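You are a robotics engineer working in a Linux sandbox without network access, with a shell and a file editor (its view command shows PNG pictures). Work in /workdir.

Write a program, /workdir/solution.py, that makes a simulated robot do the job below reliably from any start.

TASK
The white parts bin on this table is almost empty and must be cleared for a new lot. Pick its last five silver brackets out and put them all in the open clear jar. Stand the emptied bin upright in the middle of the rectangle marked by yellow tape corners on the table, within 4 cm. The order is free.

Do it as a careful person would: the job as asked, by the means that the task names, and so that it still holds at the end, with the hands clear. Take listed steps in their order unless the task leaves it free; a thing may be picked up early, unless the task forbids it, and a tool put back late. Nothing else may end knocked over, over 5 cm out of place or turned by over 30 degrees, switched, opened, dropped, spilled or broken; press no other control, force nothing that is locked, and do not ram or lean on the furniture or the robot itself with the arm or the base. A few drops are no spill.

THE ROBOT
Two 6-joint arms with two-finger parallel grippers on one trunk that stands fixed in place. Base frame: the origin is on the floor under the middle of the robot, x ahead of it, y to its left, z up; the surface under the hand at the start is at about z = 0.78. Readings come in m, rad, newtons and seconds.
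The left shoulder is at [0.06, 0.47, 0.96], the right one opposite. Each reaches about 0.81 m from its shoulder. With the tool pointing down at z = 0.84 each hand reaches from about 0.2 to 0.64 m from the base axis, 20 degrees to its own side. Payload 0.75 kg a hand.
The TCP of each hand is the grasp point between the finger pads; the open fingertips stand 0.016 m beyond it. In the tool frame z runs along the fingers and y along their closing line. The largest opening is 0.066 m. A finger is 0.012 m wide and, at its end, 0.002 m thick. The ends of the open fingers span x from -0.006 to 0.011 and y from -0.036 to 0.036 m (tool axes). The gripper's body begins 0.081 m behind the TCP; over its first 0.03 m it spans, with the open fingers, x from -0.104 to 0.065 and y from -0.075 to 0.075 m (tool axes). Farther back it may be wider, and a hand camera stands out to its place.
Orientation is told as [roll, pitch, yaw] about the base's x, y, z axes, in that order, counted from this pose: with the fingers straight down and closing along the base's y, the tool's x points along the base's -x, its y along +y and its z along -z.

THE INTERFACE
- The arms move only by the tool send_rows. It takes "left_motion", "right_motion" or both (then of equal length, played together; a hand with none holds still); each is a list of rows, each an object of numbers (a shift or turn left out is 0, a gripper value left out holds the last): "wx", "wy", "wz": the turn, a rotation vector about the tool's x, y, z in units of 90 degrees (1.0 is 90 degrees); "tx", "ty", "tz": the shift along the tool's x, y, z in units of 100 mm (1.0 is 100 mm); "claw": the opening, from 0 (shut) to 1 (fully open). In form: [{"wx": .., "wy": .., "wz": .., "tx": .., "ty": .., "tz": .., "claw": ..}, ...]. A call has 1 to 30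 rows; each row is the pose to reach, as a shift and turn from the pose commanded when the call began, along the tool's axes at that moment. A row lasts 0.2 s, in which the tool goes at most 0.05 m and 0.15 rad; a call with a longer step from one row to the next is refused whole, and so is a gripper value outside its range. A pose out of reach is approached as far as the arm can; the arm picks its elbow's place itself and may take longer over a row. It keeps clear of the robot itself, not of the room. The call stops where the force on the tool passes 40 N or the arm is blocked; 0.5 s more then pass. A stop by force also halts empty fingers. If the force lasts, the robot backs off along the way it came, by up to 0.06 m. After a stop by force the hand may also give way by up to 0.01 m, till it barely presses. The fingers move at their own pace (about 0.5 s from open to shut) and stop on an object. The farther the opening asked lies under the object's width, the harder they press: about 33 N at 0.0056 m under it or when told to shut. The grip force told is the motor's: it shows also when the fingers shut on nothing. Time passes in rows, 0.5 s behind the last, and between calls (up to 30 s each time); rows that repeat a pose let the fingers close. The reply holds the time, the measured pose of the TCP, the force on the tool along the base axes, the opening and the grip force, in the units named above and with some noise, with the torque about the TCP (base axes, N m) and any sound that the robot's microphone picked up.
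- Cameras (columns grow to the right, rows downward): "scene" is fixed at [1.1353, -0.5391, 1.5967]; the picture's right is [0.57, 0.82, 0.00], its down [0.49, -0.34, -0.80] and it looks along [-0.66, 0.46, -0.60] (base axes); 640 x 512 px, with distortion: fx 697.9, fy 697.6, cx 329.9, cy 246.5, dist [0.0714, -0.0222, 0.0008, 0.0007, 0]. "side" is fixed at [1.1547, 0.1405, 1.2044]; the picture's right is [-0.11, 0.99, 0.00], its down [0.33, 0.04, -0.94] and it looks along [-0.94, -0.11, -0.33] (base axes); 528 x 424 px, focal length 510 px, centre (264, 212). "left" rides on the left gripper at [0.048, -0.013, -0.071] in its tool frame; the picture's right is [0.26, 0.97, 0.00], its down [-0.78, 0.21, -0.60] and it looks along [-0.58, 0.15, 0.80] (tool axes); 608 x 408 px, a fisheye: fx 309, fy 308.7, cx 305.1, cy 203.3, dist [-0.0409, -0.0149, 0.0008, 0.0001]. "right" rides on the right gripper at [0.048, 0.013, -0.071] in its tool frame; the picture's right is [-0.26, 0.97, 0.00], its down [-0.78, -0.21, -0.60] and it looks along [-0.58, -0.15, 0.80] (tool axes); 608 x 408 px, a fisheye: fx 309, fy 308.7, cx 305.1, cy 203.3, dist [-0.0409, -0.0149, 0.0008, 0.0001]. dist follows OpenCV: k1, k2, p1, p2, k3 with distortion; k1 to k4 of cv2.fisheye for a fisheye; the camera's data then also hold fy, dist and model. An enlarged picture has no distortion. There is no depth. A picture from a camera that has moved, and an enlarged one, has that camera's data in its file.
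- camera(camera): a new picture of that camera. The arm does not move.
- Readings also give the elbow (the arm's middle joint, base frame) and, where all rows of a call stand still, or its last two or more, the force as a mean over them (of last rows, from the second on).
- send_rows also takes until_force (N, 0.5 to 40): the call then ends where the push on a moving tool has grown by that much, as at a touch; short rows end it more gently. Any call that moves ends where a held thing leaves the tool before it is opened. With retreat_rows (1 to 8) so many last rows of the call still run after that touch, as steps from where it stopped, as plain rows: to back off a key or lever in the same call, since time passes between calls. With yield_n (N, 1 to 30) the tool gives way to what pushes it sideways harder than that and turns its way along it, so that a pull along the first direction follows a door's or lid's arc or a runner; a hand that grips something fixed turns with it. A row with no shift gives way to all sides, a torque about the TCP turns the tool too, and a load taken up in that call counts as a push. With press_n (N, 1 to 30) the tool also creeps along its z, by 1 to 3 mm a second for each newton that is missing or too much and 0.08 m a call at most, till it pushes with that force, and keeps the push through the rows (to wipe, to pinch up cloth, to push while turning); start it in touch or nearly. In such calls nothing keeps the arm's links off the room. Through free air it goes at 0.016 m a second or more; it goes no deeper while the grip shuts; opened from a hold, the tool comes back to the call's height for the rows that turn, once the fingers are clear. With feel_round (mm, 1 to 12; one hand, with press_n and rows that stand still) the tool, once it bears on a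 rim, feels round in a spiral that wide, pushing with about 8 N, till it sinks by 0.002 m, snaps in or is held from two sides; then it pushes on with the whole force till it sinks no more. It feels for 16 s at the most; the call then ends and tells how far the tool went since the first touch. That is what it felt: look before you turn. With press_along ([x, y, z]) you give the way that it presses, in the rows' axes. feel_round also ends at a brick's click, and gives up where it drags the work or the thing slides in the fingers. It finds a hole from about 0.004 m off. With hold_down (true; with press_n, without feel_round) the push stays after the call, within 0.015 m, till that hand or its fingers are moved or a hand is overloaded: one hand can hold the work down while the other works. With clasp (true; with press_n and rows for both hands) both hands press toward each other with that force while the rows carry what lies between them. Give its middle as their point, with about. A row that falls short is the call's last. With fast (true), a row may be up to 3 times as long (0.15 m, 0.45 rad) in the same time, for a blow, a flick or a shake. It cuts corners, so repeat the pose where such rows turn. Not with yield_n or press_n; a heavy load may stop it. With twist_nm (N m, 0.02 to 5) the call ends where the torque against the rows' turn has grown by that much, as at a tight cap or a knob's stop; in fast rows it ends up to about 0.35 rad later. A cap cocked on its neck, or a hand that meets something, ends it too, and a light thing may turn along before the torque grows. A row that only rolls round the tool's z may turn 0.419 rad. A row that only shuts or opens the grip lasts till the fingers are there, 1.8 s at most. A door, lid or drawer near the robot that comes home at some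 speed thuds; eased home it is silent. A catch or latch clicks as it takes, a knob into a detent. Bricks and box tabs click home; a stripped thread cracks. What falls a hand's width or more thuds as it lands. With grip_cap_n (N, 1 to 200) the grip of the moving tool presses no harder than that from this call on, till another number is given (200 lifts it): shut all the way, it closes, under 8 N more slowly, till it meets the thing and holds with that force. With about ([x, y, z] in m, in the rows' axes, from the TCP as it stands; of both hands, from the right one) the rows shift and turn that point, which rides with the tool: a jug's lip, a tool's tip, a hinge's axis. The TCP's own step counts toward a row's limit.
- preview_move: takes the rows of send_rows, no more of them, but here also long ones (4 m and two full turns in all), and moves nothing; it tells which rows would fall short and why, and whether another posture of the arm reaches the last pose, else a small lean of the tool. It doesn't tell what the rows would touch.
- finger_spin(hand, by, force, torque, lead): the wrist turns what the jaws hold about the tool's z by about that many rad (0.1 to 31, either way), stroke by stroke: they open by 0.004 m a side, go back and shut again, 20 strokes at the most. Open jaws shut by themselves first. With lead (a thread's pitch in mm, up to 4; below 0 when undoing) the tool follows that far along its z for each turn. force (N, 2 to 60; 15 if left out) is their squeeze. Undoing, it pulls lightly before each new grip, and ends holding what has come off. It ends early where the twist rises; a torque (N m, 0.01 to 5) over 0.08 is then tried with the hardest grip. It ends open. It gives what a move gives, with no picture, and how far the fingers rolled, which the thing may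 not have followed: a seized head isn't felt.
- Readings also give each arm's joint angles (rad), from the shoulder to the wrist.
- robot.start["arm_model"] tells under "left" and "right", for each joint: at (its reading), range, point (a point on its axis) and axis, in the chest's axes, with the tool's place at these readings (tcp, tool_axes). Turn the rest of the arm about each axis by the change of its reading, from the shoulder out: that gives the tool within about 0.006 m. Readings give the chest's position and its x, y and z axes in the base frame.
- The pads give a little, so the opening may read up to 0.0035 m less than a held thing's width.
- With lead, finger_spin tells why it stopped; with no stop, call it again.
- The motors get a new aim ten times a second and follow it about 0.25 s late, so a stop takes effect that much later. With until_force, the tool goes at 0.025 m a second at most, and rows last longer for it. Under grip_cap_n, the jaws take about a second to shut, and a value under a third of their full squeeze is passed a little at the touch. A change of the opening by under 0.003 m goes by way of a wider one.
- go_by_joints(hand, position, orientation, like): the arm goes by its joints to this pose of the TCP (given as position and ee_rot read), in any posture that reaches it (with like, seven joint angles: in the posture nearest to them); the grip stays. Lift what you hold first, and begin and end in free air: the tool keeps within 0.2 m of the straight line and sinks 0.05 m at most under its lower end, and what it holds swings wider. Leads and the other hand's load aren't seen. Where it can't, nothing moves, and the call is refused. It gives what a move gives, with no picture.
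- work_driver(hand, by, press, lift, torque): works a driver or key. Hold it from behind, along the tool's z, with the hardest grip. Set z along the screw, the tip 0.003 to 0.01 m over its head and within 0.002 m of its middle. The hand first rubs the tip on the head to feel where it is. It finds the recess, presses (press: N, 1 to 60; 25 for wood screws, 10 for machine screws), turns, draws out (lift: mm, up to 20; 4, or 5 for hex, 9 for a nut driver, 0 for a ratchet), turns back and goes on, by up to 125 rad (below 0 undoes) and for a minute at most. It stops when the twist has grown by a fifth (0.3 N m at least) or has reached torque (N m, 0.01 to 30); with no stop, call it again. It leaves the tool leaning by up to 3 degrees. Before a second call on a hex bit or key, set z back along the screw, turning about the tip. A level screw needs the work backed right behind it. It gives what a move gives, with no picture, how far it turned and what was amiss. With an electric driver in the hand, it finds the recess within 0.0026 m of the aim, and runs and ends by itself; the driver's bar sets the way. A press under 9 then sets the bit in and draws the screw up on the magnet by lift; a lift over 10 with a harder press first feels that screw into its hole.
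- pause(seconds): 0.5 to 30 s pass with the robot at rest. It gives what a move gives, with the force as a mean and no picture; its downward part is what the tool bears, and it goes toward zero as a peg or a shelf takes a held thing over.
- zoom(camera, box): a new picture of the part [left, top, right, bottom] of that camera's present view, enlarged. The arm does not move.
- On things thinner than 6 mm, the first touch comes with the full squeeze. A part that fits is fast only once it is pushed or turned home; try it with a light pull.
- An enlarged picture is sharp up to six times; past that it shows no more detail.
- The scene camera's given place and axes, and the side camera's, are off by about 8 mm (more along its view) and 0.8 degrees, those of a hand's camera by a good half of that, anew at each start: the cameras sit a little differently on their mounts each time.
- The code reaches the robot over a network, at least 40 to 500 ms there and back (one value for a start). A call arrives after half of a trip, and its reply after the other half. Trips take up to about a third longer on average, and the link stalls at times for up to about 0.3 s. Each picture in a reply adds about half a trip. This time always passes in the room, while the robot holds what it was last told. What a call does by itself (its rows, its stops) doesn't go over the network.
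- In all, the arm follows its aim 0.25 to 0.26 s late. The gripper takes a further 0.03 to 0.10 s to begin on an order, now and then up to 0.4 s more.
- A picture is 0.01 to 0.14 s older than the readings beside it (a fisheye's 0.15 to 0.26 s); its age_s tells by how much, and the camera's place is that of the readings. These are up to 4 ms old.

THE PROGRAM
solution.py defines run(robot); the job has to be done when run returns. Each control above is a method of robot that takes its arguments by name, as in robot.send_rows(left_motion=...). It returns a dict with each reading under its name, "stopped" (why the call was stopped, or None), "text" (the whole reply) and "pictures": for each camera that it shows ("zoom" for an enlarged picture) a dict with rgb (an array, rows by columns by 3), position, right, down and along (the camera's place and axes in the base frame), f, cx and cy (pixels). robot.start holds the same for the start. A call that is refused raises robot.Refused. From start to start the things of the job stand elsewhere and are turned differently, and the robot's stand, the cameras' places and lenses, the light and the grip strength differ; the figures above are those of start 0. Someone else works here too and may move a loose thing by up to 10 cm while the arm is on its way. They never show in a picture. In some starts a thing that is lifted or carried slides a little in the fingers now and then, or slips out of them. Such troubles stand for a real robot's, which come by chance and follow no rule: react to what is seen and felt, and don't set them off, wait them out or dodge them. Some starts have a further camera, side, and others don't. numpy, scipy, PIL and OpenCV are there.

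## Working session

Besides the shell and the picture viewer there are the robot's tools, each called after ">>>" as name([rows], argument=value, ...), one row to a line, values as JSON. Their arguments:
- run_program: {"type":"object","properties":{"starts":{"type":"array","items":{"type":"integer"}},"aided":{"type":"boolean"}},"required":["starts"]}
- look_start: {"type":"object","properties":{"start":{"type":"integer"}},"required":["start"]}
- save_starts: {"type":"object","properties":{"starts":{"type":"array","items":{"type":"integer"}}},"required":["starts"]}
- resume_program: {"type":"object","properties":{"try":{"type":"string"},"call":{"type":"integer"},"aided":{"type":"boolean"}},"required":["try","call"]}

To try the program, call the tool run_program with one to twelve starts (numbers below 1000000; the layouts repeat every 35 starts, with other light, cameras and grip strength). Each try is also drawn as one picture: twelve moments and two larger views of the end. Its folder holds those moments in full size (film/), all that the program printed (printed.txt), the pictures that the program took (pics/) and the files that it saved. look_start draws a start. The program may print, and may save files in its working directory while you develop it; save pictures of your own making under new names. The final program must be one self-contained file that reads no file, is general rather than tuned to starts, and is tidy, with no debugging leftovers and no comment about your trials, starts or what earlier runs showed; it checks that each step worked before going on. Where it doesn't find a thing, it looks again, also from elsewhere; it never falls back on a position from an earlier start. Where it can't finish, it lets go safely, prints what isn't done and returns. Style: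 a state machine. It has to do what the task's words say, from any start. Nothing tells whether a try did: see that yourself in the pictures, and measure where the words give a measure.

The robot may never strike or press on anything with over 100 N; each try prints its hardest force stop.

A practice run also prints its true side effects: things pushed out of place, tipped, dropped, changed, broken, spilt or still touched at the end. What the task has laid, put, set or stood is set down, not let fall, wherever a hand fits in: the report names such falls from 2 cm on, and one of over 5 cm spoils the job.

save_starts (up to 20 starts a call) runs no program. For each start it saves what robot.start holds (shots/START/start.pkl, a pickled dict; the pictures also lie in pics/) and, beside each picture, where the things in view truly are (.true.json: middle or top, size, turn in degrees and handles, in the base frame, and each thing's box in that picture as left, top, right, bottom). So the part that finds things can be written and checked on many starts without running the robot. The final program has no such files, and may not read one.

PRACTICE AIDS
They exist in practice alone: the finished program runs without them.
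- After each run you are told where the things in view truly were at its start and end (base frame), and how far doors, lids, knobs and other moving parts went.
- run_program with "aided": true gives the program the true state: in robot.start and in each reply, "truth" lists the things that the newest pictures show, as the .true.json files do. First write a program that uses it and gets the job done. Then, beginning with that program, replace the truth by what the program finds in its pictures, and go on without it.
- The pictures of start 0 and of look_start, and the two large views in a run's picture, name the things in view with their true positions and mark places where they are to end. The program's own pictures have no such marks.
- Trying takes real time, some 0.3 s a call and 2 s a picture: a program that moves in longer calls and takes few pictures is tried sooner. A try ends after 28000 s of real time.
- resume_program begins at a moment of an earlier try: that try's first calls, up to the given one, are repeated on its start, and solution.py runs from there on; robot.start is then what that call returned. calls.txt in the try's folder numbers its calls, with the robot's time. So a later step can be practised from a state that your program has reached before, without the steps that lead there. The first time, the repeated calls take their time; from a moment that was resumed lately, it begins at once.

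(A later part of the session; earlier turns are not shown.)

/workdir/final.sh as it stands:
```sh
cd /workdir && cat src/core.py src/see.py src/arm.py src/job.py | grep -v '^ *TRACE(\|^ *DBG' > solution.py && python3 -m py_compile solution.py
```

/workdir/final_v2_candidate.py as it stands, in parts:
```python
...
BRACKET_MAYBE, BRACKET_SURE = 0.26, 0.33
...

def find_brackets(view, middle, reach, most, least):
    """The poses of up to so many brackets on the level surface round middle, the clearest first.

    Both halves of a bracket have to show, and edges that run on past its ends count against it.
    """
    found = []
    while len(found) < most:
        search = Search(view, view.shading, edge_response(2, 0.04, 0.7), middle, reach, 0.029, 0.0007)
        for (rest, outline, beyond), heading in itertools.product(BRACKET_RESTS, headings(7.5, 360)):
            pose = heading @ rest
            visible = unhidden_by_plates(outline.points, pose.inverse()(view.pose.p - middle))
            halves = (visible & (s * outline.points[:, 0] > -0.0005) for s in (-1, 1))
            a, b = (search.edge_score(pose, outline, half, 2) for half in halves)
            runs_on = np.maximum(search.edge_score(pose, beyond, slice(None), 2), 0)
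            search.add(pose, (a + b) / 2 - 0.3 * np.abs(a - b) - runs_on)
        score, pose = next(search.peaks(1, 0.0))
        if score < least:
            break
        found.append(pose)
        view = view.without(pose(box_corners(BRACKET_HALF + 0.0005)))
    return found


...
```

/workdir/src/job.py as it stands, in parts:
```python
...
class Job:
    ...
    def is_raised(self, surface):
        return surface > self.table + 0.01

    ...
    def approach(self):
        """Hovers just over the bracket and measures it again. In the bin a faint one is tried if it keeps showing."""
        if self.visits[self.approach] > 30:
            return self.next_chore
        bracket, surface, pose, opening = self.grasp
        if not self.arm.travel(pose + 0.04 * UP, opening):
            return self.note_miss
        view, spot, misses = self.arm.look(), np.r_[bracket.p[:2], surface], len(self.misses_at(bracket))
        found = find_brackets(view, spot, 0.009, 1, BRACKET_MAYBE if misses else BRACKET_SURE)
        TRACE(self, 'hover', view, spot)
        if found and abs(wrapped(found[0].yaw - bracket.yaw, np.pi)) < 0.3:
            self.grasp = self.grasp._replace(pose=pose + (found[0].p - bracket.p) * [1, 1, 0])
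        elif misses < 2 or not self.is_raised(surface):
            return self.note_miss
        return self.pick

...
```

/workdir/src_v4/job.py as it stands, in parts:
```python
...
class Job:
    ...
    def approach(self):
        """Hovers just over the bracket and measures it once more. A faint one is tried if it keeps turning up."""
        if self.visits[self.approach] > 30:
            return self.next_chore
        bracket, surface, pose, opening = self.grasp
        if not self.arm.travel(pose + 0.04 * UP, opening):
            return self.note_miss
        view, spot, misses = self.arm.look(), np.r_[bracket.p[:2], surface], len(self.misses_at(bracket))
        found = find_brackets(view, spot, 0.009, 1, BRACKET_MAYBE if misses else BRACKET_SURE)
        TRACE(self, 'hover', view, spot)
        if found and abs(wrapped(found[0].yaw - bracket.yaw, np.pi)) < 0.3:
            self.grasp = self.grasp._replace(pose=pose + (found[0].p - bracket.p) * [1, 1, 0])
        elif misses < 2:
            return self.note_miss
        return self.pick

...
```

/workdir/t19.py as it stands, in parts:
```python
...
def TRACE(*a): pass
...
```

```bash
cd /workdir && grep -B2 -A2 "grasp \[" runs/035_start22/trace.txt | grep -v "^--" | cut -c1-215 | sed -n '36,100p'; echo; grep -n "table \[" runs/035_start22/trace.txt | grep -E "\[0\.4[45][0-9]*, -?0\.0[01]" | cut -c1-200
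```

```text
   table [(0.28, [0.4388, -0.077], -120, 0.0), (0.17, [0.4514, -0.0287], 90, 0.9)] 
268 approach t 378.5 right hand [ 0.468  -0.1122  0.9194] w 0.0661 g 0.1 F 8
   grasp [ 0.4388 -0.077   0.784 ] misses 0 slant -1.53 axis [-0.2   0.25 -0.95] opening 0.043 room [50.2, 7.2] true []
   hover [(0.16, [0.4332, -0.0777], -128, 0.0)] 
270 note_miss t 384.7 right hand [ 0.4409 -0.0751  0.8277] w 0.0431 g 0.0 F 9
   table [(0.3, [0.4381, -0.077], -120, 0.0), (0.17, [0.4514, -0.0287], 90, 0.9)] 
276 approach t 394.8 right hand [ 0.4679 -0.1113  0.9185] w 0.0662 g 0.1 F 11
   grasp [ 0.4381 -0.077   0.784 ] misses 1 slant -0.08 axis [-0.22  0.35 -0.91] opening 0.015 room [50.2, 5.9] true []
   hover [(0.22, [0.4297, -0.0707], -142, 0.0)] 
278 note_miss t 399.5 right hand [ 0.4393 -0.0744  0.8258] w 0.0155 g 0.0 F 9
   table [(0.27, [0.4346, -0.0819], 53, 0.0), (0.15, [0.4367, -0.0651], -112, 0.0)] 
284 approach t 407.3 right hand [ 0.4674 -0.1116  0.9082] w 0.0661 g 0.1 F 24
   grasp [ 0.4346 -0.0819  0.784 ] misses 2 slant 0.4 axis [ 0.14  0.55 -0.83] opening 0.025 room [75.4, 4.5] true []
   hover [(0.19, [0.4276, -0.0742], 45, 0.0)] 
286 note_miss t 412.4 right hand [ 0.4367 -0.0779  0.828 ] w 0.0244 g 0.0 F 8
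   table [(0.28, [0.4339, -0.0812], -128, 0.0), (0.17, [0.4514, -0.0287], 90, 0.9)] 
292 approach t 420.7 right hand [ 0.4682 -0.1112  0.9194] w 0.066 g 0.1 F 23
   grasp [ 0.4339 -0.0812  0.784 ] misses 3 slant 0.8 axis [-0.06  0.43 -0.9 ] opening 0.036 room [64.8, 6.9] true []
   hover [(0.18, [0.4367, -0.084], -128, 0.0)] 
294 note_miss t 425.7 right hand [ 0.4353 -0.0777  0.8262] w 0.036 g 0.1 F 8
   table [(0.33, [0.4512, -0.0003], -90, 0.9), (0.14, [0.4106, 0.0515], -15, 0.0)] 
385 approach t 572.1 left hand [0.3975 0.0639 0.9071] w 0.0656 g 0.0 F 9
   grasp [ 0.4512 -0.0003  0.7805] misses 0 slant -0.08 axis [ 0.1  -0.56 -0.82] opening 0.023 room [13.6, 5.6] true [([0.451, -0.004, 0.784], 88.0, 0)]
   hover [(0.24, [0.4533, -0.0038], 82, 1.0)] 
387 note_miss t 578.4 left hand [0.4531 0.0024 0.8259] w 0.0228 g 0.0 F 8
   table [(0.33, [0.4505, -0.0003], -90, 0.9), (0.14, [0.4078, 0.0515], -7, 0.0)] 
391 approach t 584.8 left hand [0.3972 0.0631 0.9049] w 0.0661 g 0.0 F 9
   grasp [ 0.4505 -0.0003  0.7805] misses 1 slant -0.08 axis [ 0.1  -0.56 -0.82] opening 0.023 room [13.6, 5.4] true [([0.451, -0.004, 0.784], 88.0, 0)]
   hover [(0.22, [0.4533, 0.0011], 82, 0.9)] 
393 note_miss t 590.8 left hand [0.452  0.0031 0.8258] w 0.0233 g 0.1 F 8
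   table [(0.34, [0.4526, -0.0024], 90, 1.0), (0.14, [0.4085, 0.0508], 172, 0.0)] 
397 approach t 597.3 left hand [0.3973 0.0636 0.9064] w 0.0661 g 0.1 F 9
   grasp [ 0.4526 -0.0024  0.7805] misses 2 slant -0.08 axis [ 0.1  -0.56 -0.82] opening 0.023 room [13.1, 4.5] true [([0.451, -0.004, 0.784], 88.0, 0)]
   hover [(0.25, [0.4533, -0.0031], 82, 1.0)] 
399 note_miss t 603.3 left hand [0.4545 0.0005 0.8249] w 0.0232 g 0.0 F 9
   table [(0.35, [0.4526, -0.0017], 90, 1.0), (0.14, [0.4078, 0.0515], -7, 0.0)] 
403 approach t 609.8 left hand [0.3967 0.064  0.9067] w 0.066 g 0.0 F 10
   grasp [ 0.4526 -0.0017  0.7805] misses 3 slant -0.08 axis [ 0.1  -0.56 -0.82] opening 0.023 room [13.1, 4.9] true [([0.451, -0.004, 0.784], 88.0, 0)]
   hover [(0.24, [0.4533, -0.0031], 82, 1.0)] 
405 note_miss t 615.9 left hand [0.4551 0.0017 0.8258] w 0.0232 g 0.0 F 8
   table [(0.28, [0.4353, -0.0819], -128, 0.0), (0.15, [0.45, -0.0308], 90, 0.9)] 
531 approach t 822.1 right hand [ 0.4686 -0.1117  0.9178] w 0.066 g 0.1 F 12
   grasp [ 0.4353 -0.0819  0.7836] misses 0 slant -1.53 axis [-0.16  0.27 -0.95] opening 0.043 room [25.3, 8.9] true []
   hover [(0.16, [0.4276, -0.0819], -135, 0.0)] 
533 note_miss t 828.9 right hand [ 0.4376 -0.0793  0.8274] w 0.0431 g 0.1 F 8
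   table [(0.26, [0.4388, -0.0784], -120, 0.0), (0.16, [0.4507, -0.0308], 90, 0.9)] 
539 approach t 838.9 right hand [ 0.4678 -0.112   0.9189] w 0.0662 g 0.0 F 10
   grasp [ 0.4388 -0.0784  0.7836] misses 1 slant -0.17 axis [ 0.11  0.59 -0.8 ] opening 0.018 room [49.4, 5.4] true []
   hover [(0.22, [0.4346, -0.0777], -112, 0.0)] 
541 note_miss t 843.8 right hand [ 0.4405 -0.0751  0.828 ] w 0.0179 g 0.1 F 8
   table [(0.27, [0.4388, -0.0784], -120, 0.0), (0.16, [0.4507, -0.0308], 90, 0.9)] 
547 approach t 852.0 right hand [ 0.4679 -0.1116  0.9181] w 0.066 g 0.0 F 14
   grasp [ 0.4388 -0.0784  0.7836] misses 2 slant 0.4 axis [ 0.07  0.56 -0.83] opening 0.025 room [42.4, 3.8] true []
   hover [(0.17, [0.4346, -0.084], -128, 0.0)] 
549 note_miss t 857.4 right hand [ 0.4397 -0.0744  0.8262] w 0.0247 g 0.1 F 8
   table [(0.31, [0.4388, -0.0784], -120, 0.0), (0.16, [0.4514, -0.0308], 90, 0.9)] 
555 approach t 866.1 right hand [ 0.4678 -0.1119  0.9163] w 0.0658 g 0.1 F 17
   grasp [ 0.4388 -0.0784  0.7836] misses 3 slant 0.8 axis [-0.12  0.42 -0.9 ] opening 0.036 room [30.9, 7.6] true []
   hover [(0.13, [0.4318, -0.0763], -165, 0.9)] 
557 note_miss t 871.4 right hand [ 0.4403 -0.0748  0.8252] w 0.0367 g 0.0 F 8

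98:   table [(0.34, [0.4526, -0.0003], 90, 1.0), (0.08, [0.4358, 0.0067], 15, 1.0)] 
103:   table [(0.28, [0.4519, -0.0005], 90, 1.0), (0.08, [0.4358, -0.0005], -7, 0.0)] 
104:   table [(0.2, [0.44, -0.0061], -7, 1.0)] 
132:   table [(0.31, [0.4532, 0.0002], 90, 1.0), (0.09, [0.4763, -0.0012], -30, 0.0)] 
133:   table [(0.19, [0.4483, -0.0131], 90, 1.0)] 
187:   table [(0.18, [0.4584, 0.0002], 75, 0.0)] 
286:   table [(0.33, [0.4512, -0.0003], -90, 0.9), (0.14, [0.4106, 0.0515], -15, 0.0)] 
292:   table [(0.33, [0.4505, -0.0003], -90, 0.9), (0.14, [0.4078, 0.0515], -7, 0.0)] 
298:   table [(0.34, [0.4526, -0.0024], 90, 1.0), (0.14, [0.4085, 0.0508], 172, 0.0)] 
304:   table [(0.35, [0.4526, -0.0017], 90, 1.0), (0.14, [0.4078, 0.0515], -7, 0.0)] 
310:   table [(0.34, [0.4505, -0.0003], -90, 0.9), (0.14, [0.4078, 0.0508], -7, 0.0)] 
311:   table [(0.4, [0.4512, -0.0038], 90, 1.0), (0.17, [0.4708, 0.0872], -38, 0.0)] 
315:   table [(0.4, [0.4512, -0.0012], 82, 1.0), (0.14, [0.4456, 0.0387], -60, 0.0)] 
316:   table [(0.4, [0.4519, -0.0019], 90, 1.0), (0.14, [0.4568, 0.0513], -30, 0.0)] 
331:   table [(0.35, [0.4514, -0.0038], 90, 1.0), (0.18, [0.5452, 0.0956], 0, 0.9)] 
335:   table [(0.37, [0.4521, -0.0012], 90, 1.0), (0.12, [0.4808, 0.0373], 60, 0.0)] 
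336:   table [(0.31, [0.4514, -0.0033], 82, 1.0), (0.12, [0.4906, 0.0576], 105, 0.0)] 
344:   table [(0.4, [0.4525, -0.0005], 90, 1.0), (0.13, [0.4714, -0.004], 98, 0.0)] 
345:   table [(0.41, [0.4525, -0.0012], 90, 1.0), (0.14, [0.4756, 0.0044], 75, 0.0)] 
399:   table [(0.24, [0.4528, -0.0068], 90, 1.0)] 
```

```bash
cd /workdir && awk '$1+0>=345 && $1+0<=375 {f=1} $1+0>375 && /^[0-9]/ {f=0} $1+0>=478 && $1+0<=515 {f=1} f' runs/035_start27/trace.txt | cut -c1-215;  grep -n "table \[" runs/035_start27/trace.txt | grep -E "\[0\.4[45][0-9]*, -0\.0[56]" | cut -c1-200
```

```text
351 search_table t 541.8 left hand [0.4847 0.0561 0.9547] w 0.0659 g 0.1 F 26
   table [(0.37, [0.4433, -0.0517], -165, 1.0), (0.13, [0.3614, -0.1], 7, 1.0)] 
353 approach t 545.0 left hand [0.389  0.0088 0.9094] w 0.0659 g 0.1 F 8
   grasp [ 0.4433 -0.0517  0.7863] misses 0 slant -1.49 axis [ 0.05 -0.57 -0.82] opening 0.043 room [8.7, 3.2] true [([0.448, -0.05, 0.784], -169.0, 0)]
   hover [(0.32, [0.4517, -0.0538], -165, 0.0)] 
355 note_miss t 550.0 left hand [ 0.4426 -0.0479  0.8338] w 0.0425 g 0.0 F 7
357 search_table t 553.2 left hand [ 0.441  -0.0449  0.9033] w 0.0425 g 0.1 F 10
   table [(0.37, [0.4433, -0.0524], -165, 1.0), (0.11, [0.4468, -0.0118], -30, 0.0)] 
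359 approach t 555.3 left hand [0.3883 0.0098 0.8907] w 0.0659 g 0.1 F 20
   grasp [ 0.4433 -0.0524  0.7863] misses 1 slant -1.49 axis [ 0.05 -0.57 -0.82] opening 0.043 room [8.7, 4.3] true [([0.448, -0.05, 0.784], -169.0, 0)]
   hover [(0.33, [0.4517, -0.0531], -165, 0.0)] 
362 pick t 561.0 left hand [ 0.4423 -0.0483  0.8336] w 0.0424 g 0.0 F 9
   down miss [3.0, -0.4, 8.3] lead [-9.8, 1.1, -24.7] axes [ 0.05 -0.57 -0.82]
370 note_loss t 570.6 left hand [ 0.4474 -0.0458  0.7942] w 0.0 g 24.9 F 23
370 choose_bracket t 570.6 left hand [ 0.4474 -0.0458  0.7942] w 0.0 g 24.9 F 0
   brackets [(0.18, [0.5441, -0.0007], 172, 1.0)] [94, 111]
   rim [(0.18, [0.5045, -0.0627], 0, 0.9)] 
   brackets [(0.2, [0.5382, -0.0841], 82, 0.9)] [119, 132]
   rim [] 
   brackets [(0.17, [0.5415, -0.002], -180, 1.0)] [93, 113]
   rim [(0.22, [0.5046, -0.0639], 0, 0.9)] 
   brackets [(0.21, [0.5441, -0.0007], 172, 1.0)] [98, 115]
   rim [(0.2, [0.5039, -0.0648], 0, 0.9)] 
480 approach t 764.0 right hand [ 0.4622 -0.0617  0.9782] w 0.0662 g 0.0 F 28
   grasp [ 0.5329 -0.0871  0.8213] misses 2 slant -0.0 axis [ 0.11  0.42 -0.9 ] opening 0.02 room [-5.1, 25.3] true []
   hover [(0.16, [0.5371, -0.0822], -15, 0.0)] 
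482 pick t 769.8 right hand [ 0.5357 -0.0806  0.8657] w 0.02 g 0.1 F 8
   down miss [1.2, 2.6, 16.7] lead [-7.1, -20.4, -36.7] axes [ 0.11  0.42 -0.9 ]
488 note_miss t 776.4 right hand [ 0.5368 -0.0801  0.8346] w 0.0205 g 1.1 F 33
490 choose_bracket t 779.2 right hand [ 0.5346 -0.0821  0.9052] w 0.0201 g 0.0 F 18
   brackets [(0.18, [0.5356, -0.0896], -7, 1.0)] [115, 132]
   rim [(0.27, [0.5239, -0.1105], -15, 0.0)] 
   brackets [(0.19, [0.5314, -0.0887], -172, 1.0)] [94, 133]
   rim [(0.21, [0.5044, -0.083], -68, 0.0)] 
   brackets [(0.18, [0.5313, -0.09], -172, 1.0)] [119, 136]
   rim [(0.24, [0.5001, -0.092], -98, 0.0)] 
   brackets [(0.27, [0.5293, -0.0951], -98, 0.0), (0.19, [0.5552, -0.093], -180, 0.0)] [126, 138]
498 approach t 790.7 right hand [ 0.4575 -0.0693  0.9768] w 0.0659 g 0.0 F 27
   grasp [ 0.5293 -0.0951  0.824 ] misses 3 slant 1.53 axis [ 0.31  0.07 -0.95] opening 0.043 room [2.6, 7.4] true []
   hover [(0.28, [0.537, -0.0993], -7, 0.0)] 
500 pick t 795.1 right hand [ 0.5285 -0.0939  0.8681] w 0.0431 g 0.1 F 9
   down miss [-0.1, -0.6, -0.4] lead [-0.7, -2.7, -7.0] axes [ 0.31  0.07 -0.95]
506 note_loss t 803.6 right hand [ 0.5266 -0.1007  0.9038] w 0.0 g 19.8 F 12
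506 choose_bracket t 803.6 right hand [ 0.5266 -0.1007  0.9038] w 0.0 g 19.8 F 0
   brackets [(0.19, [0.5207, -0.0918], -180, 1.0)] [106, 130]
   rim [(0.23, [0.4942, -0.0874], -75, 0.0)] 
   brackets [(0.19, [0.5229, -0.0133], -105, 1.0)] [133, 155]
   rim [] 
   brackets [(0.2, [0.526, -0.092], -7, 1.0)] [134, 155]
   rim [] 
   brackets [(0.24, [0.5199, -0.0981], -105, 1.0)] [122, 127]
   rim [] 
514 search_table t 815.2 right hand [ 0.4478 -0.0731  0.9564] w 0.0658 g 0.1 F 27
   table [(0.23, [0.5441, -0.1434], -7, 0.9)] 
133:   table [(0.2, [0.4469, -0.0519], -172, 1.0)] 
134:   table [(0.16, [0.4469, -0.0554], -180, 0.0)] 
142:   table [(0.17, [0.4485, -0.0547], -180, 0.0)] 
181:   table [(0.18, [0.4582, -0.0608], -82, 1.0)] 
182:   table [(0.22, [0.4442, -0.0531], -165, 1.0)] 
194:   table [(0.23, [0.4485, -0.0531], -172, 1.0)] 
207:   table [(0.2, [0.4576, -0.0631], 98, 1.0)] 
256:   table [(0.37, [0.4433, -0.0517], -165, 1.0), (0.13, [0.3614, -0.1], 7, 1.0)] 
262:   table [(0.37, [0.4433, -0.0524], -165, 1.0), (0.11, [0.4468, -0.0118], -30, 0.0)] 
279:   table [(0.37, [0.4481, -0.0675], -158, 1.0), (0.11, [0.4719, -0.0136], -112, 0.0)] 
280:   table [(0.34, [0.4495, -0.0675], -158, 1.0), (0.13, [0.4754, 0.006], -112, 0.0)] 
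287:   table [(0.19, [0.4434, -0.0531], -60, 1.0)] 
288:   table [(0.19, [0.4441, -0.0531], -60, 1.0)] 
309:   table [(0.22, [0.4492, -0.0503], -60, 1.0)] 
313:   table [(0.27, [0.4469, -0.0687], -158, 1.0), (0.1, [0.3706, -0.1233], -60, 0.0)] 
314:   table [(0.27, [0.4462, -0.0673], 22, 0.9), (0.15, [0.3699, -0.1233], -82, 0.0)] 
322:   table [(0.35, [0.4506, -0.0666], -158, 1.0), (0.11, [0.4401, -0.0512], -75, 0.0)] 
323:   table [(0.37, [0.4506, -0.0673], -150, 1.0), (0.1, [0.4464, -0.0953], -75, 0.0)] 
429:   table [(0.13, [0.4576, -0.051], 30, 1.0)] 
```

```bash
cd /workdir && python3 - <<'E'
p='src/see.py'; s=open(p).read()
a='''def find_brackets(view, middle, reach, most, least):
    """The poses of up to so many brackets on'''
b='''class Bracket(Pose):
    """A bracket's pose as a picture shows it, and whether that match is good enough to be believed."""

    def __init__(self, pose, score):
        super().__init__(pose.p, pose.R)
        self.sure = score >= BRACKET_SURE


def find_brackets(view, middle, reach, most, least):
    """Up to so many brackets on'''
assert a in s; s=s.replace(a,b)
a="        found.append(pose)\n"; assert s.count(a)==1; s=s.replace(a,"        found.append(Bracket(pose, score))\n")
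open(p,'w').write(s)
p='src/job.py'; s=open(p).read()
a="elif misses < 2 or not self.is_raised(surface):"; assert a in s
s=s.replace(a,"elif misses < 2 or not (bracket.sure or self.is_raised(surface)):")
a='''        """Hovers just over the bracket and measures it again. In the bin a faint one is tried if it keeps showing."""
'''
b='''        """Hovers just over the bracket and measures it once more.

        One that is faint from there is still tried if it keeps turning up, in the bin or as a sure match.
        """
'''
assert a in s; s=s.replace(a,b)
open(p,'w').write(s)
E
sh final.sh && awk 'length>120' solution.py && cp solution.py final_v2_candidate.py && diff final_v1.py solution.py; sh build.sh hook_slip.py
```

```text
17c17
< TABLE_Z = 0.78
---
> TABLE_Z, TABLE_FRONT = 0.78, 0.25
480a481,488
> class Bracket(Pose):
>     """A bracket's pose as a picture shows it, and whether that match is good enough to be believed."""
> 
>     def __init__(self, pose, score):
>         super().__init__(pose.p, pose.R)
>         self.sure = score >= BRACKET_SURE
> 
> 
482c490
<     """The poses of up to so many brackets on the level surface round middle, the clearest first.
---
>     """Up to so many brackets on the level surface round middle, the clearest first.
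499c507
<         found.append(pose)
---
>         found.append(Bracket(pose, score))
719c727
<         if apart(spots, spot).min() > 0.045 and apart(spot, WORK_MIDDLE) < 0.2:
---
>         if apart(spots, spot).min() > 0.045 and apart(spot, WORK_MIDDLE) < 0.2 and spot[0] > TABLE_FRONT + 0.06:
796a805,809
>     def may_be_stray(self, bracket):
>         """Whether a match lies where a lost bracket can: near a loss, on the table and outside the jar."""
>         return (apart(self.losses, bracket.p).min() < 0.2 and bracket.p[0] > TABLE_FRONT + 0.025
>                 and apart(bracket.p, self.jar.p) > JAR_RADIUS + 0.003)
> 
867c880
<                     if cost < lowest and room > (-0.006 if in_bin else -0.002):
---
>                     if cost < lowest and room > (-0.006 if in_bin else 0.0):
1000c1013
<         """Looks for lost brackets, from where they left the fingers outward."""
---
>         """Looks for lost brackets, from where they left the fingers outward, and near the jar from two sides."""
1004,1005c1017,1018
<         view = self.arm.look_at(spot, 0.225)
<         if view:
---
>         swings = (0, -0.8 * self.arm.outward) if apart(spot, self.jar.p) < 0.11 else (0,)
>         for view in filter(None, (self.arm.look_at(spot, 0.225, swing) for swing in swings)):
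1008,1009c1021
<             near = [bracket for bracket in found if apart(self.losses, bracket.p).min() < 0.2]
<             self.grasp = self.plan_any_grasp(near, self.table)
---
>             self.grasp = self.plan_any_grasp(list(filter(self.may_be_stray, found)), self.table)
1016c1028,1031
<         """Hovers just over the bracket and measures it once more. A faint one is tried if it keeps turning up."""
---
>         """Hovers just over the bracket and measures it once more.
> 
>         One that is faint from there is still tried if it keeps turning up, in the bin or as a sure match.
>         """
1026c1041
<         elif misses < 2:
---
>         elif misses < 2 or not (bracket.sure or self.is_raised(surface)):
1033c1048
<         slack = 0.006 if self.is_raised(self.grasp.surface) else 0.009
---
>         slack = 0.006 if self.is_raised(self.grasp.surface) else 0.018
```

>>> run_program(starts=[22,27,4,8,14,21,30,32], aided=true)

```text
start 22: the program ran to its end; ended at 529 s after 367 calls; force stops 1, the hardest at 40 N; side effects: none; picture: runs/036_start22/film.png
truly, at the start (base frame, m): steel bracket middle [0.398, 0.1, 0.824], turned 0.0 degrees; sample jar middle [0.401, -0.034, 0.821], turned 32.0 degrees; steel bracket middle [0.398, 0.127, 0.824], turned 0.0 degrees; steel bracket middle [0.398, 0.073, 0.824], turned 0.0 degrees; steel bracket middle [0.442, 0.118, 0.824], turned 0.0 degrees; steel bracket middle [0.442, 0.082, 0.824], turned 0.0 degrees; white parts bin middle [0.42, 0.1, 0.813], turned -90.0 degrees; yellow tape marks top [0.578, 0.02, 0.78], turned -90.0 degrees; jar lid middle [0.4, -0.15, 0.787], turned -90.0 degrees; rusty bracket middle [0.65, 0.315, 0.784], turned -127.0 degrees; pocket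 tray middle [0.582, 0.48, 0.784], turned -90.0 degrees
truly, at the end (base frame, m): steel bracket middle [0.413, -0.054, 0.789], turned -47.0 degrees; sample jar middle [0.4, -0.047, 0.821], turned 28.0 degrees; steel bracket middle [0.402, -0.054, 0.795], turned -59.0 degrees; steel bracket middle [0.394, -0.034, 0.788], turned -58.0 degrees; steel bracket middle [0.401, -0.063, 0.789], turned -71.0 degrees; steel bracket middle [0.396, -0.035, 0.797], turned -57.0 degrees; white parts bin middle [0.556, 0.017, 0.813], turned -90.0 degrees; yellow tape marks top [0.578, 0.02, 0.78], turned -90.0 degrees; jar lid middle [0.4, -0.15, 0.787], turned -90.0 degrees
truly, parts that move: lamp button slides from 0 (shut) to 2 (open) mm: -0 at the start, -0 to -0 on the way, -0 at the end; lamp head turns from -30 (shut) to 45 (open) degrees: 45 at the start, 45 to 45 on the way, 45 at the end; left cupboard right door turns from 0 (shut) to 100 (open) degrees: 0 at the start, 0 to 0 on the way, 0 at the end; index button slides from 0 (shut) to 3 (open) mm: -0 at the start, -0 to -0 on the way, -0 at the end
  MOVED 40 pick tcp [0.403 0.132 0.836] bracket [0.399, 0.096, 0.824] 0/0 d4; bracket [0.443, 0.078, 0.824] 0/0 d4; bin [0.421, 0.096, 0.813] -90/0 d4
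  drop 2 u=0.72 at [0.402 0.018] on table: [([0.435, 0.011], -28.0, 156)] in jar 1 counted 1
  drop 5 u=0.05 at [0.437 0.081] on table: [([0.435, 0.011], -28.0, 156)] in jar 3 counted 3
  drop 6 u=0.47 at [0.422 0.028] on table: [([0.449, 0.015], -26.0, 180)] in jar 4 counted 3
  MOVED 289 pick tcp [0.428 0.012 0.808] bracket [0.451, 0.01, 0.784] -26/157 d4
  MOVED 292 pick tcp [0.428 0.014 0.805] bracket [0.418, 0.0, 0.784] -34/23 d6
  MOVED 293 pick tcp [0.422 0.013 0.803] bracket [0.454, 0.005, 0.784] -27/156 d5
  !! 338 pick tcp [0.418 0.008 0.801] ['stopped in row 1 (left hand): the force on the tool passed its limit at 40 N (the readings are from after the ']
  MOVED 339 pick tcp [0.418 0.009 0.802] bracket [0.398, 0.008, 0.784] -32/0 d4
visits next_chore:5 prepare:4 survey:4 choose_bracket:11 approach:10 pick:10 carry:8 release:5 note_loss:3 search_table:42 plan_push:3 push:2 note_miss:2 finish:1

start 27: the program ran to its end; ended at 493 s after 329 calls; force stops 1, the hardest at 40 N; side effects: none; picture: runs/036_start27/film.png
truly, at the start (base frame, m): steel bracket middle [0.398, 0.05, 0.824], turned 0.0 degrees; sample jar middle [0.403, -0.09, 0.821], turned -87.0 degrees; steel bracket middle [0.398, 0.077, 0.824], turned 0.0 degrees; steel bracket middle [0.398, 0.023, 0.824], turned 0.0 degrees; steel bracket middle [0.442, 0.068, 0.824], turned 0.0 degrees; steel bracket middle [0.442, 0.032, 0.824], turned 0.0 degrees; white parts bin middle [0.42, 0.05, 0.813], turned -90.0 degrees; yellow tape marks top [0.578, -0.03, 0.78], turned -90.0 degrees; jar lid middle [0.4, -0.2, 0.787], turned -90.0 degrees; rusty bracket middle [0.65, 0.265, 0.784], turned -127.0 degrees; pocket tray middle [0.582, 0.43, 0.784], turned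 -90.0 degrees; black bracket middle [0.705, 0.315, 0.784], turned -65.0 degrees
truly, at the end (base frame, m): steel bracket middle [0.409, -0.101, 0.788], turned -60.0 degrees; sample jar middle [0.403, -0.09, 0.821], turned -87.0 degrees; steel bracket middle [0.403, -0.09, 0.792], turned -60.0 degrees; steel bracket middle [0.408, -0.098, 0.79], turned -60.0 degrees; steel bracket middle [0.401, -0.088, 0.794], turned -60.0 degrees; steel bracket middle [0.387, -0.067, 0.791], turned -133.0 degrees; white parts bin middle [0.566, -0.042, 0.813], turned -93.0 degrees; yellow tape marks top [0.578, -0.03, 0.78], turned -90.0 degrees; jar lid middle [0.4, -0.2, 0.787], turned -90.0 degrees
truly, parts that move: lamp button slides from 0 (shut) to 2 (open) mm: -0 at the start, -0 to -0 on the way, -0 at the end; left cupboard right door turns from 0 (shut) to 100 (open) degrees: 0 at the start, 0 to 0 on the way, 0 at the end; index button slides from 0 (shut) to 3 (open) mm: -0 at the start, -0 to -0 on the way, -0 at the end
  drop 1 u=-0.13 at [0.393 0.075] on table: [] in jar 0 counted 0
  drop 5 u=-0.10 at [0.437 0.07 ] on table: [] in jar 3 counted 3
  drop 6 u=0.73 at [ 0.417 -0.056] on table: [([0.503, -0.098], -155.0, 180)] in jar 3 counted 3
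  !! 254 pick tcp [ 0.51  -0.104  0.8  ] ['stopped in row 1 (right hand): the force on the tool passed its limit at 40 N (the readings are from after the']
  MOVED 255 pick tcp [ 0.508 -0.105  0.801] bracket [0.489, -0.104, 0.784] -153/180 d8
  MOVED 256 note_miss tcp [ 0.501 -0.11   0.816] bracket [0.486, -0.105, 0.784] -153/180 d3
visits next_chore:4 prepare:3 survey:3 choose_bracket:10 approach:9 pick:9 carry:8 note_loss:3 release:5 search_table:30 note_miss:1 plan_push:4 push:3 finish:1

start 4: the program ran to its end; ended at 592 s after 426 calls; force stops 0; side effects: none; picture: runs/036_start4/film.png
truly, at the start (base frame, m): steel bracket middle [0.398, 0.1, 0.824], turned 0.0 degrees; sample jar middle [0.406, -0.03, 0.821], turned -80.0 degrees; steel bracket middle [0.398, 0.127, 0.824], turned 0.0 degrees; steel bracket middle [0.398, 0.073, 0.824], turned 0.0 degrees; steel bracket middle [0.442, 0.118, 0.824], turned 0.0 degrees; steel bracket middle [0.442, 0.082, 0.824], turned 0.0 degrees; white parts bin middle [0.42, 0.1, 0.813], turned -90.0 degrees; yellow tape marks top [0.578, 0.02, 0.78], turned -90.0 degrees; jar lid middle [0.4, -0.15, 0.787], turned -90.0 degrees; rusty bracket middle [0.65, 0.315, 0.784], turned -127.0 degrees; pocket tray middle [0.582, 0.48, 0.784], turned -90.0 degrees
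truly, at the end (base frame, m): steel bracket middle [0.41, -0.052, 0.791], turned -160.0 degrees; sample jar middle [0.406, -0.031, 0.821], turned -80.0 degrees; steel bracket middle [0.407, -0.031, 0.788], turned -57.0 degrees; steel bracket middle [0.405, -0.028, 0.79], turned -58.0 degrees; steel bracket middle [0.408, -0.03, 0.799], turned -48.0 degrees; steel bracket middle [0.424, -0.012, 0.867], turned 133.0 degrees; white parts bin middle [0.562, 0.017, 0.813], turned -89.0 degrees; jar lid middle [0.4, -0.15, 0.787], turned -90.0 degrees
truly, parts that move: lamp button slides from 0 (shut) to 2 (open) mm: -0 at the start, -0 to -0 on the way, -0 at the end; lamp head turns from -30 (shut) to 45 (open) degrees: 45 at the start, 45 to 45 on the way, 45 at the end; left cupboard right door turns from 0 (shut) to 100 (open) degrees: 0 at the start, 0 to 0 on the way, 0 at the end; index button slides from 0 (shut) to 3 (open) mm: -0 at the start, -0 to -0 on the way, -0 at the end
  drop 2 u=0.43 at [0.4   0.034] on table: [] in jar 1 counted 1
  drop 4 u=0.38 at [0.422 0.029] on table: [([0.46, 0.024], -179.0, 0)] in jar 2 counted 2
  MOVED 93 note_miss tcp [0.436 0.11  0.874] bracket [0.433, 0.12, 0.826] -138/180 d7; bracket [0.44, 0.119, 0.824] 1/0 d5
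  MOVED 104 note_miss tcp [0.434 0.115 0.869] bracket [0.428, 0.121, 0.826] -139/180 d7; bracket [0.434, 0.121, 0.824] 3/0 d5
  MOVED 115 pick tcp [0.429 0.114 0.839] bin [0.424, 0.095, 0.813] -90/0 d6
  drop 6 u=0.68 at [ 0.423 -0.022] on table: [] in jar 4 counted 3
visits next_chore:6 prepare:5 survey:5 choose_bracket:12 approach:8 pick:8 carry:6 release:3 note_loss:3 note_miss:2 search_table:81 plan_push:3 push:2 finish:1
Not done: only 3 of 5 brackets are known to be in the jar.

start 8: the program ran to its end; ended at 591 s after 341 calls; force stops 0; side effects: none; picture: runs/036_start8/film.png
truly, at the start (base frame, m): steel bracket middle [0.398, 0.05, 0.824], turned 0.0 degrees; sample jar middle [0.395, -0.099, 0.821], turned -84.0 degrees; steel bracket middle [0.398, 0.077, 0.824], turned 0.0 degrees; steel bracket middle [0.398, 0.023, 0.824], turned 0.0 degrees; steel bracket middle [0.442, 0.068, 0.824], turned 0.0 degrees; steel bracket middle [0.442, 0.032, 0.824], turned 0.0 degrees; white parts bin middle [0.42, 0.05, 0.813], turned -90.0 degrees; yellow tape marks top [0.578, -0.03, 0.78], turned -90.0 degrees; jar lid middle [0.4, -0.2, 0.787], turned -90.0 degrees
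truly, at the end (base frame, m): steel bracket middle [0.397, -0.105, 0.8], turned -57.0 degrees; sample jar middle [0.395, -0.099, 0.821], turned -84.0 degrees; steel bracket middle [0.383, -0.089, 0.79], turned 139.0 degrees; steel bracket middle [0.402, -0.113, 0.788], turned -106.0 degrees; steel bracket middle [0.412, -0.096, 0.79], turned 73.0 degrees; steel bracket middle [0.396, -0.103, 0.79], turned -46.0 degrees; white parts bin middle [0.561, -0.029, 0.813], turned -89.0 degrees; yellow tape marks top [0.578, -0.03, 0.78], turned -90.0 degrees; jar lid middle [0.4, -0.2, 0.787], turned -90.0 degrees
truly, parts that move: lamp button slides from 0 (shut) to 2 (open) mm: -0 at the start, -0 to -0 on the way, -0 at the end; lamp head turns from -30 (shut) to 45 (open) degrees: 45 at the start, 45 to 45 on the way, 45 at the end; left cupboard right door turns from 0 (shut) to 100 (open) degrees: 0 at the start, 0 to 0 on the way, 0 at the end; index button slides from 0 (shut) to 3 (open) mm: -0 at the start, -0 to -0 on the way, -0 at the end; reset button slides from 0 (shut) to 3 (open) mm: -0 at the start, -0 to -0 on the way, -0 at the end
  drop 1 u=0.50 at [ 0.398 -0.01 ] on table: [] in jar 0 counted 0
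  drop 5 u=0.60 at [ 0.4   -0.041] on table: [([0.392, -0.034], -56.0, 0)] in jar 3 counted 3
  drop 6 u=0.40 at [ 0.415 -0.006] on table: [([0.392, -0.034], -56.0, 0)] in jar 3 counted 3
visits next_chore:5 prepare:4 survey:4 choose_bracket:12 approach:9 pick:8 carry:8 note_loss:3 release:5 note_miss:1 search_table:39 plan_push:3 push:2 finish:1

start 14: the program ran to its end; ended at 500 s after 370 calls; force stops 0; side effects: none; picture: runs/036_start14/film.png
truly, at the start (base frame, m): steel bracket middle [0.398, 0.05, 0.824], turned 0.0 degrees; sample jar middle [0.395, -0.1, 0.821], turned -3.0 degrees; steel bracket middle [0.398, 0.077, 0.824], turned 0.0 degrees; steel bracket middle [0.398, 0.023, 0.824], turned 0.0 degrees; steel bracket middle [0.442, 0.068, 0.824], turned 0.0 degrees; steel bracket middle [0.442, 0.032, 0.824], turned 0.0 degrees; white parts bin middle [0.42, 0.05, 0.813], turned -90.0 degrees; yellow tape marks top [0.578, -0.03, 0.78], turned -90.0 degrees; jar lid middle [0.4, -0.2, 0.787], turned -90.0 degrees; rusty bracket middle [0.65, 0.265, 0.784], turned -127.0 degrees; pocket tray middle [0.582, 0.43, 0.784], turned -90.0 degrees; black bracket middle [0.705, 0.315, 0.784], turned -65.0 degrees
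truly, at the end (base frame, m): steel bracket middle [0.394, -0.1, 0.79], turned -53.0 degrees; sample jar middle [0.392, -0.098, 0.821], turned -5.0 degrees; steel bracket middle [0.392, -0.1, 0.799], turned 121.0 degrees; steel bracket middle [0.399, -0.103, 0.788], turned -58.0 degrees; steel bracket middle [0.406, -0.084, 0.788], turned 143.0 degrees; steel bracket middle [0.385, -0.116, 0.791], turned -26.0 degrees; white parts bin middle [0.564, -0.036, 0.813], turned -91.0 degrees; yellow tape marks top [0.578, -0.03, 0.78], turned -90.0 degrees; jar lid middle [0.4, -0.2, 0.787], turned -90.0 degrees
truly, parts that move: lamp button slides from 0 (shut) to 2 (open) mm: -0 at the start, -0 to -0 on the way, -0 at the end; lamp head turns from -30 (shut) to 45 (open) degrees: 45 at the start, 45 to 45 on the way, 45 at the end; left cupboard right door turns from 0 (shut) to 100 (open) degrees: 0 at the start, 0 to 0 on the way, 0 at the end; index button slides from 0 (shut) to 3 (open) mm: -0 at the start, -0 to -0 on the way, -0 at the end
  MOVED 20 pick tcp [0.4   0.079 0.838] bracket [0.399, 0.045, 0.824] 0/0 d5; bracket [0.399, 0.019, 0.824] 0/0 d4; bracket [0.443, 0.064, 0.824] 0/0 d4; bracket [0.443, 0.029, 0.824] 0/0 d3; bin [0.421, 0.046, 0.813] -90/0 d4
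  drop 1 u=0.03 at [0.393 0.075] on table: [] in jar 0 counted 0
  drop 4 u=0.20 at [0.431 0.013] on table: [] in jar 2 counted 2
  MOVED 92 pick tcp [0.439 0.081 0.845] bracket [0.448, 0.064, 0.824] -6/0 d3
  MOVED 95 pick tcp [0.439 0.079 0.846] bracket [0.448, 0.06, 0.825] -7/1 d3
  MOVED 97 note_miss tcp [0.436 0.083 0.862] bracket [0.415, 0.071, 0.824] -39/0 d12
  MOVED 129 pick tcp [0.45  0.064 0.839] bin [0.421, 0.049, 0.813] -89/0 d3
  MOVED 130 pick tcp [0.447 0.067 0.924] bracket [0.443, 0.065, 0.824] 70/0 d4
  drop 6 u=0.80 at [ 0.412 -0.064] on table: [([0.436, -0.053], 22.0, 0)] in jar 3 counted 3
  MOVED 188 approach tcp [0.411 0.126 0.862] bin [0.425, 0.044, 0.813] -90/0 d6
  MOVED 353 pick tcp [ 0.438 -0.036  0.917] bracket [0.428, -0.05, 0.897] 23/5 d112
visits next_chore:5 prepare:4 survey:4 choose_bracket:12 approach:11 pick:9 carry:8 note_loss:3 release:5 note_miss:3 search_table:45 plan_push:4 push:3 finish:1

start 21: the program ran to its end; ended at 724 s after 514 calls; force stops 0; side effects: none; picture: runs/036_start21/film.png
truly, at the start (base frame, m): steel bracket middle [0.398, 0.05, 0.824], turned 0.0 degrees; sample jar middle [0.4, -0.08, 0.821], turned 2.0 degrees; steel bracket middle [0.398, 0.077, 0.824], turned 0.0 degrees; steel bracket middle [0.398, 0.023, 0.824], turned 0.0 degrees; steel bracket middle [0.442, 0.068, 0.824], turned 0.0 degrees; steel bracket middle [0.442, 0.032, 0.824], turned 0.0 degrees; white parts bin middle [0.42, 0.05, 0.813], turned -90.0 degrees; yellow tape marks top [0.578, -0.03, 0.78], turned -90.0 degrees; jar lid middle [0.4, -0.2, 0.787], turned -90.0 degrees; rusty bracket middle [0.65, 0.265, 0.784], turned -127.0 degrees; pocket tray middle [0.582, 0.43, 0.784], turned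 -90.0 degrees; black bracket middle [0.705, 0.315, 0.784], turned -65.0 degrees
truly, at the end (base frame, m): steel bracket middle [0.402, -0.087, 0.788], turned -57.0 degrees; sample jar middle [0.4, -0.08, 0.821], turned 3.0 degrees; steel bracket middle [0.56, -0.137, 0.783], turned 0.0 degrees; steel bracket middle [0.399, -0.084, 0.79], turned -61.0 degrees; steel bracket middle [0.391, -0.069, 0.795], turned -64.0 degrees; steel bracket middle [0.398, -0.081, 0.799], turned -62.0 degrees; white parts bin middle [0.567, -0.038, 0.813], turned -93.0 degrees; jar lid middle [0.4, -0.2, 0.787], turned -90.0 degrees
truly, parts that move: index button slides from 0 (shut) to 3 (open) mm: -0 at the start, -0 to -0 on the way, -0 at the end; lamp button slides from 0 (shut) to 2 (open) mm: -0 at the start, -0 to -0 on the way, -0 at the end; lamp head turns from -30 (shut) to 45 (open) degrees: 45 at the start, 45 to 45 on the way, 45 at the end; left cupboard right door turns from 0 (shut) to 100 (open) degrees: 0 at the start, 0 to 0 on the way, 0 at the end
  drop 1 u=0.77 at [ 0.396 -0.053] on table: [([0.56, -0.137], 0.0, 62)] in jar 0 counted 0
  drop 4 u=0.05 at [0.432 0.055] on table: [([0.56, -0.137], 0.0, 62)] in jar 2 counted 2
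  drop 6 u=0.47 at [ 0.411 -0.017] on table: [([0.56, -0.137], 0.0, 62)] in jar 3 counted 3
visits next_chore:6 prepare:5 survey:5 choose_bracket:12 approach:8 pick:7 carry:7 note_loss:3 release:4 search_table:104 plan_push:4 push:3 note_miss:1 finish:1
Not done: only 4 of 5 brackets are known to be in the jar.

start 30: the program ran to its end; ended at 512 s after 357 calls; force stops 0; side effects: none; picture: runs/036_start30/film.png
truly, at the start (base frame, m): steel bracket middle [0.398, 0.1, 0.824], turned 0.0 degrees; sample jar middle [0.407, -0.042, 0.821], turned 160.0 degrees; steel bracket middle [0.398, 0.127, 0.824], turned 0.0 degrees; steel bracket middle [0.398, 0.073, 0.824], turned 0.0 degrees; steel bracket middle [0.442, 0.118, 0.824], turned 0.0 degrees; steel bracket middle [0.442, 0.082, 0.824], turned 0.0 degrees; white parts bin middle [0.42, 0.1, 0.813], turned -90.0 degrees; yellow tape marks top [0.578, 0.02, 0.78], turned -90.0 degrees; jar lid middle [0.4, -0.15, 0.787], turned -90.0 degrees
truly, at the end (base frame, m): steel bracket middle [0.426, -0.049, 0.789], turned 65.0 degrees; sample jar middle [0.408, -0.044, 0.821], turned 158.0 degrees; steel bracket middle [0.417, -0.059, 0.8], turned 111.0 degrees; steel bracket middle [0.404, -0.039, 0.791], turned -58.0 degrees; steel bracket middle [0.405, -0.04, 0.788], turned -58.0 degrees; steel bracket middle [0.414, -0.064, 0.79], turned -159.0 degrees; white parts bin middle [0.57, 0.018, 0.813], turned -94.0 degrees; yellow tape marks top [0.578, 0.02, 0.78], turned -90.0 degrees; jar lid middle [0.4, -0.15, 0.787], turned -90.0 degrees
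truly, parts that move: lamp button slides from 0 (shut) to 2 (open) mm: -0 at the start, -0 to -0 on the way, -0 at the end; lamp head turns from -30 (shut) to 45 (open) degrees: 45 at the start, 45 to 45 on the way, 45 at the end; left cupboard right door turns from 0 (shut) to 100 (open) degrees: 0 at the start, 0 to 0 on the way, 0 at the end; index button slides from 0 (shut) to 3 (open) mm: -0 at the start, -0 to -0 on the way, -0 at the end
  drop 3 u=0.57 at [0.404 0.038] on table: [([0.453, -0.005], 120.0, 24)] in jar 2 counted 2
  drop 4 u=0.40 at [0.402 0.048] on table: [([0.453, -0.005], 120.0, 24)] in jar 2 counted 2
  drop 6 u=0.28 at [0.433 0.054] on table: [([0.453, -0.005], 120.0, 24)] in jar 3 counted 3
visits next_chore:5 prepare:4 survey:4 choose_bracket:11 approach:9 pick:8 carry:8 release:5 note_loss:3 search_table:40 plan_push:4 push:3 note_miss:1 finish:1

start 32: the program ran to its end; ended at 543 s after 385 calls; force stops 1, the hardest at 40 N; side effects: none; picture: runs/036_start32/film.png
truly, at the start (base frame, m): steel bracket middle [0.398, 0.05, 0.824], turned 0.0 degrees; sample jar middle [0.405, -0.109, 0.821], turned -84.0 degrees; steel bracket middle [0.398, 0.077, 0.824], turned 0.0 degrees; steel bracket middle [0.398, 0.023, 0.824], turned 0.0 degrees; steel bracket middle [0.442, 0.068, 0.824], turned 0.0 degrees; steel bracket middle [0.442, 0.032, 0.824], turned 0.0 degrees; white parts bin middle [0.42, 0.05, 0.813], turned -90.0 degrees; yellow tape marks top [0.578, -0.03, 0.78], turned -90.0 degrees; jar lid middle [0.4, -0.2, 0.787], turned -90.0 degrees; rusty bracket middle [0.65, 0.265, 0.784], turned -127.0 degrees
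truly, at the end (base frame, m): steel bracket middle [0.394, -0.126, 0.791], turned 127.0 degrees; sample jar middle [0.407, -0.108, 0.821], turned -85.0 degrees; steel bracket middle [0.405, -0.104, 0.792], turned -63.0 degrees; steel bracket middle [0.422, -0.103, 0.788], turned -43.0 degrees; steel bracket middle [0.41, -0.118, 0.788], turned 140.0 degrees; steel bracket middle [0.407, -0.107, 0.79], turned -64.0 degrees; white parts bin middle [0.559, -0.031, 0.813], turned -89.0 degrees; jar lid middle [0.4, -0.2, 0.787], turned -90.0 degrees
truly, parts that move: lamp button slides from 0 (shut) to 2 (open) mm: -0 at the start, -0 to -0 on the way, -0 at the end; index button slides from 0 (shut) to 3 (open) mm: -0 at the start, -0 to -0 on the way, -0 at the end; lamp head turns from -30 (shut) to 45 (open) degrees: 45 at the start, 45 to 45 on the way, 45 at the end; left cupboard right door turns from 0 (shut) to 100 (open) degrees: 0 at the start, 0 to 0 on the way, 0 at the end
  drop 1 u=0.47 at [ 0.402 -0.008] on table: [] in jar 0 counted 0
  !! 36 pick tcp [0.445 0.07  0.841] ['stopped in row 1 (left hand): the force on the tool passed its limit at 40 N (the readings are from after the ']
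  drop 3 u=0.72 at [ 0.406 -0.063] on table: [([0.438, -0.039], 130.0, 0)] in jar 1 counted 1
  MOVED 95 pick tcp [0.447 0.03  0.839] bracket [0.423, 0.048, 0.825] 150/24 d8
  MOVED 96 pick tcp [0.444 0.034 0.926] bracket [0.413, 0.054, 0.824] 153/0 d12
  MOVED 124 pick tcp [0.414 0.049 0.837] bin [0.422, 0.051, 0.813] -90/0 d3
  drop 6 u=0.48 at [ 0.413 -0.026] on table: [([0.438, -0.039], 130.0, 0), ([0.415, -0.048], -73.0, 0)] in jar 3 counted 3
  MOVED 164 approach tcp [0.408 0.126 0.86 ] bin [0.425, 0.047, 0.813] -91/0 d5
visits next_chore:5 prepare:4 survey:4 choose_bracket:13 approach:13 pick:8 carry:8 note_loss:3 release:5 note_miss:5 search_table:43 plan_push:3 push:2 finish:1
```

```bash
cd /workdir && sh final.sh && md5sum solution.py final_v2_candidate.py
```

```text
c2e2dcef440f3b6bc3397d19f2340088  solution.py
c2e2dcef440f3b6bc3397d19f2340088  final_v2_candidate.py
```

```bash
cd /workdir && md5sum solution.py final_v2_candidate.py && grep -c "TRACE\|DBG\|truth\|pickle\|open(" solution.py; awk 'length>120' solution.py; python3 -m pyflakes solution.py 2>&1 | head -3; ls runs | sed 's/.*start//' | sort -nu | tr '\n' ' '
```

```text
c2e2dcef440f3b6bc3397d19f2340088  solution.py
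c2e2dcef440f3b6bc3397d19f2340088  final_v2_candidate.py
0
python3.13: No module named pyflakes
0 1 2 3 4 5 6 7 8 9 10 11 12 13 14 15 16 17 18 19 20 21 22 23 24 25 26 27 28 29 30 31 32 33 34 51 92 135 1001 1234 2502 4567 13003 54004 88888 105005 256006 271828 314159 400007 555008 654321 700009 777777 812010 900011 999012 
```

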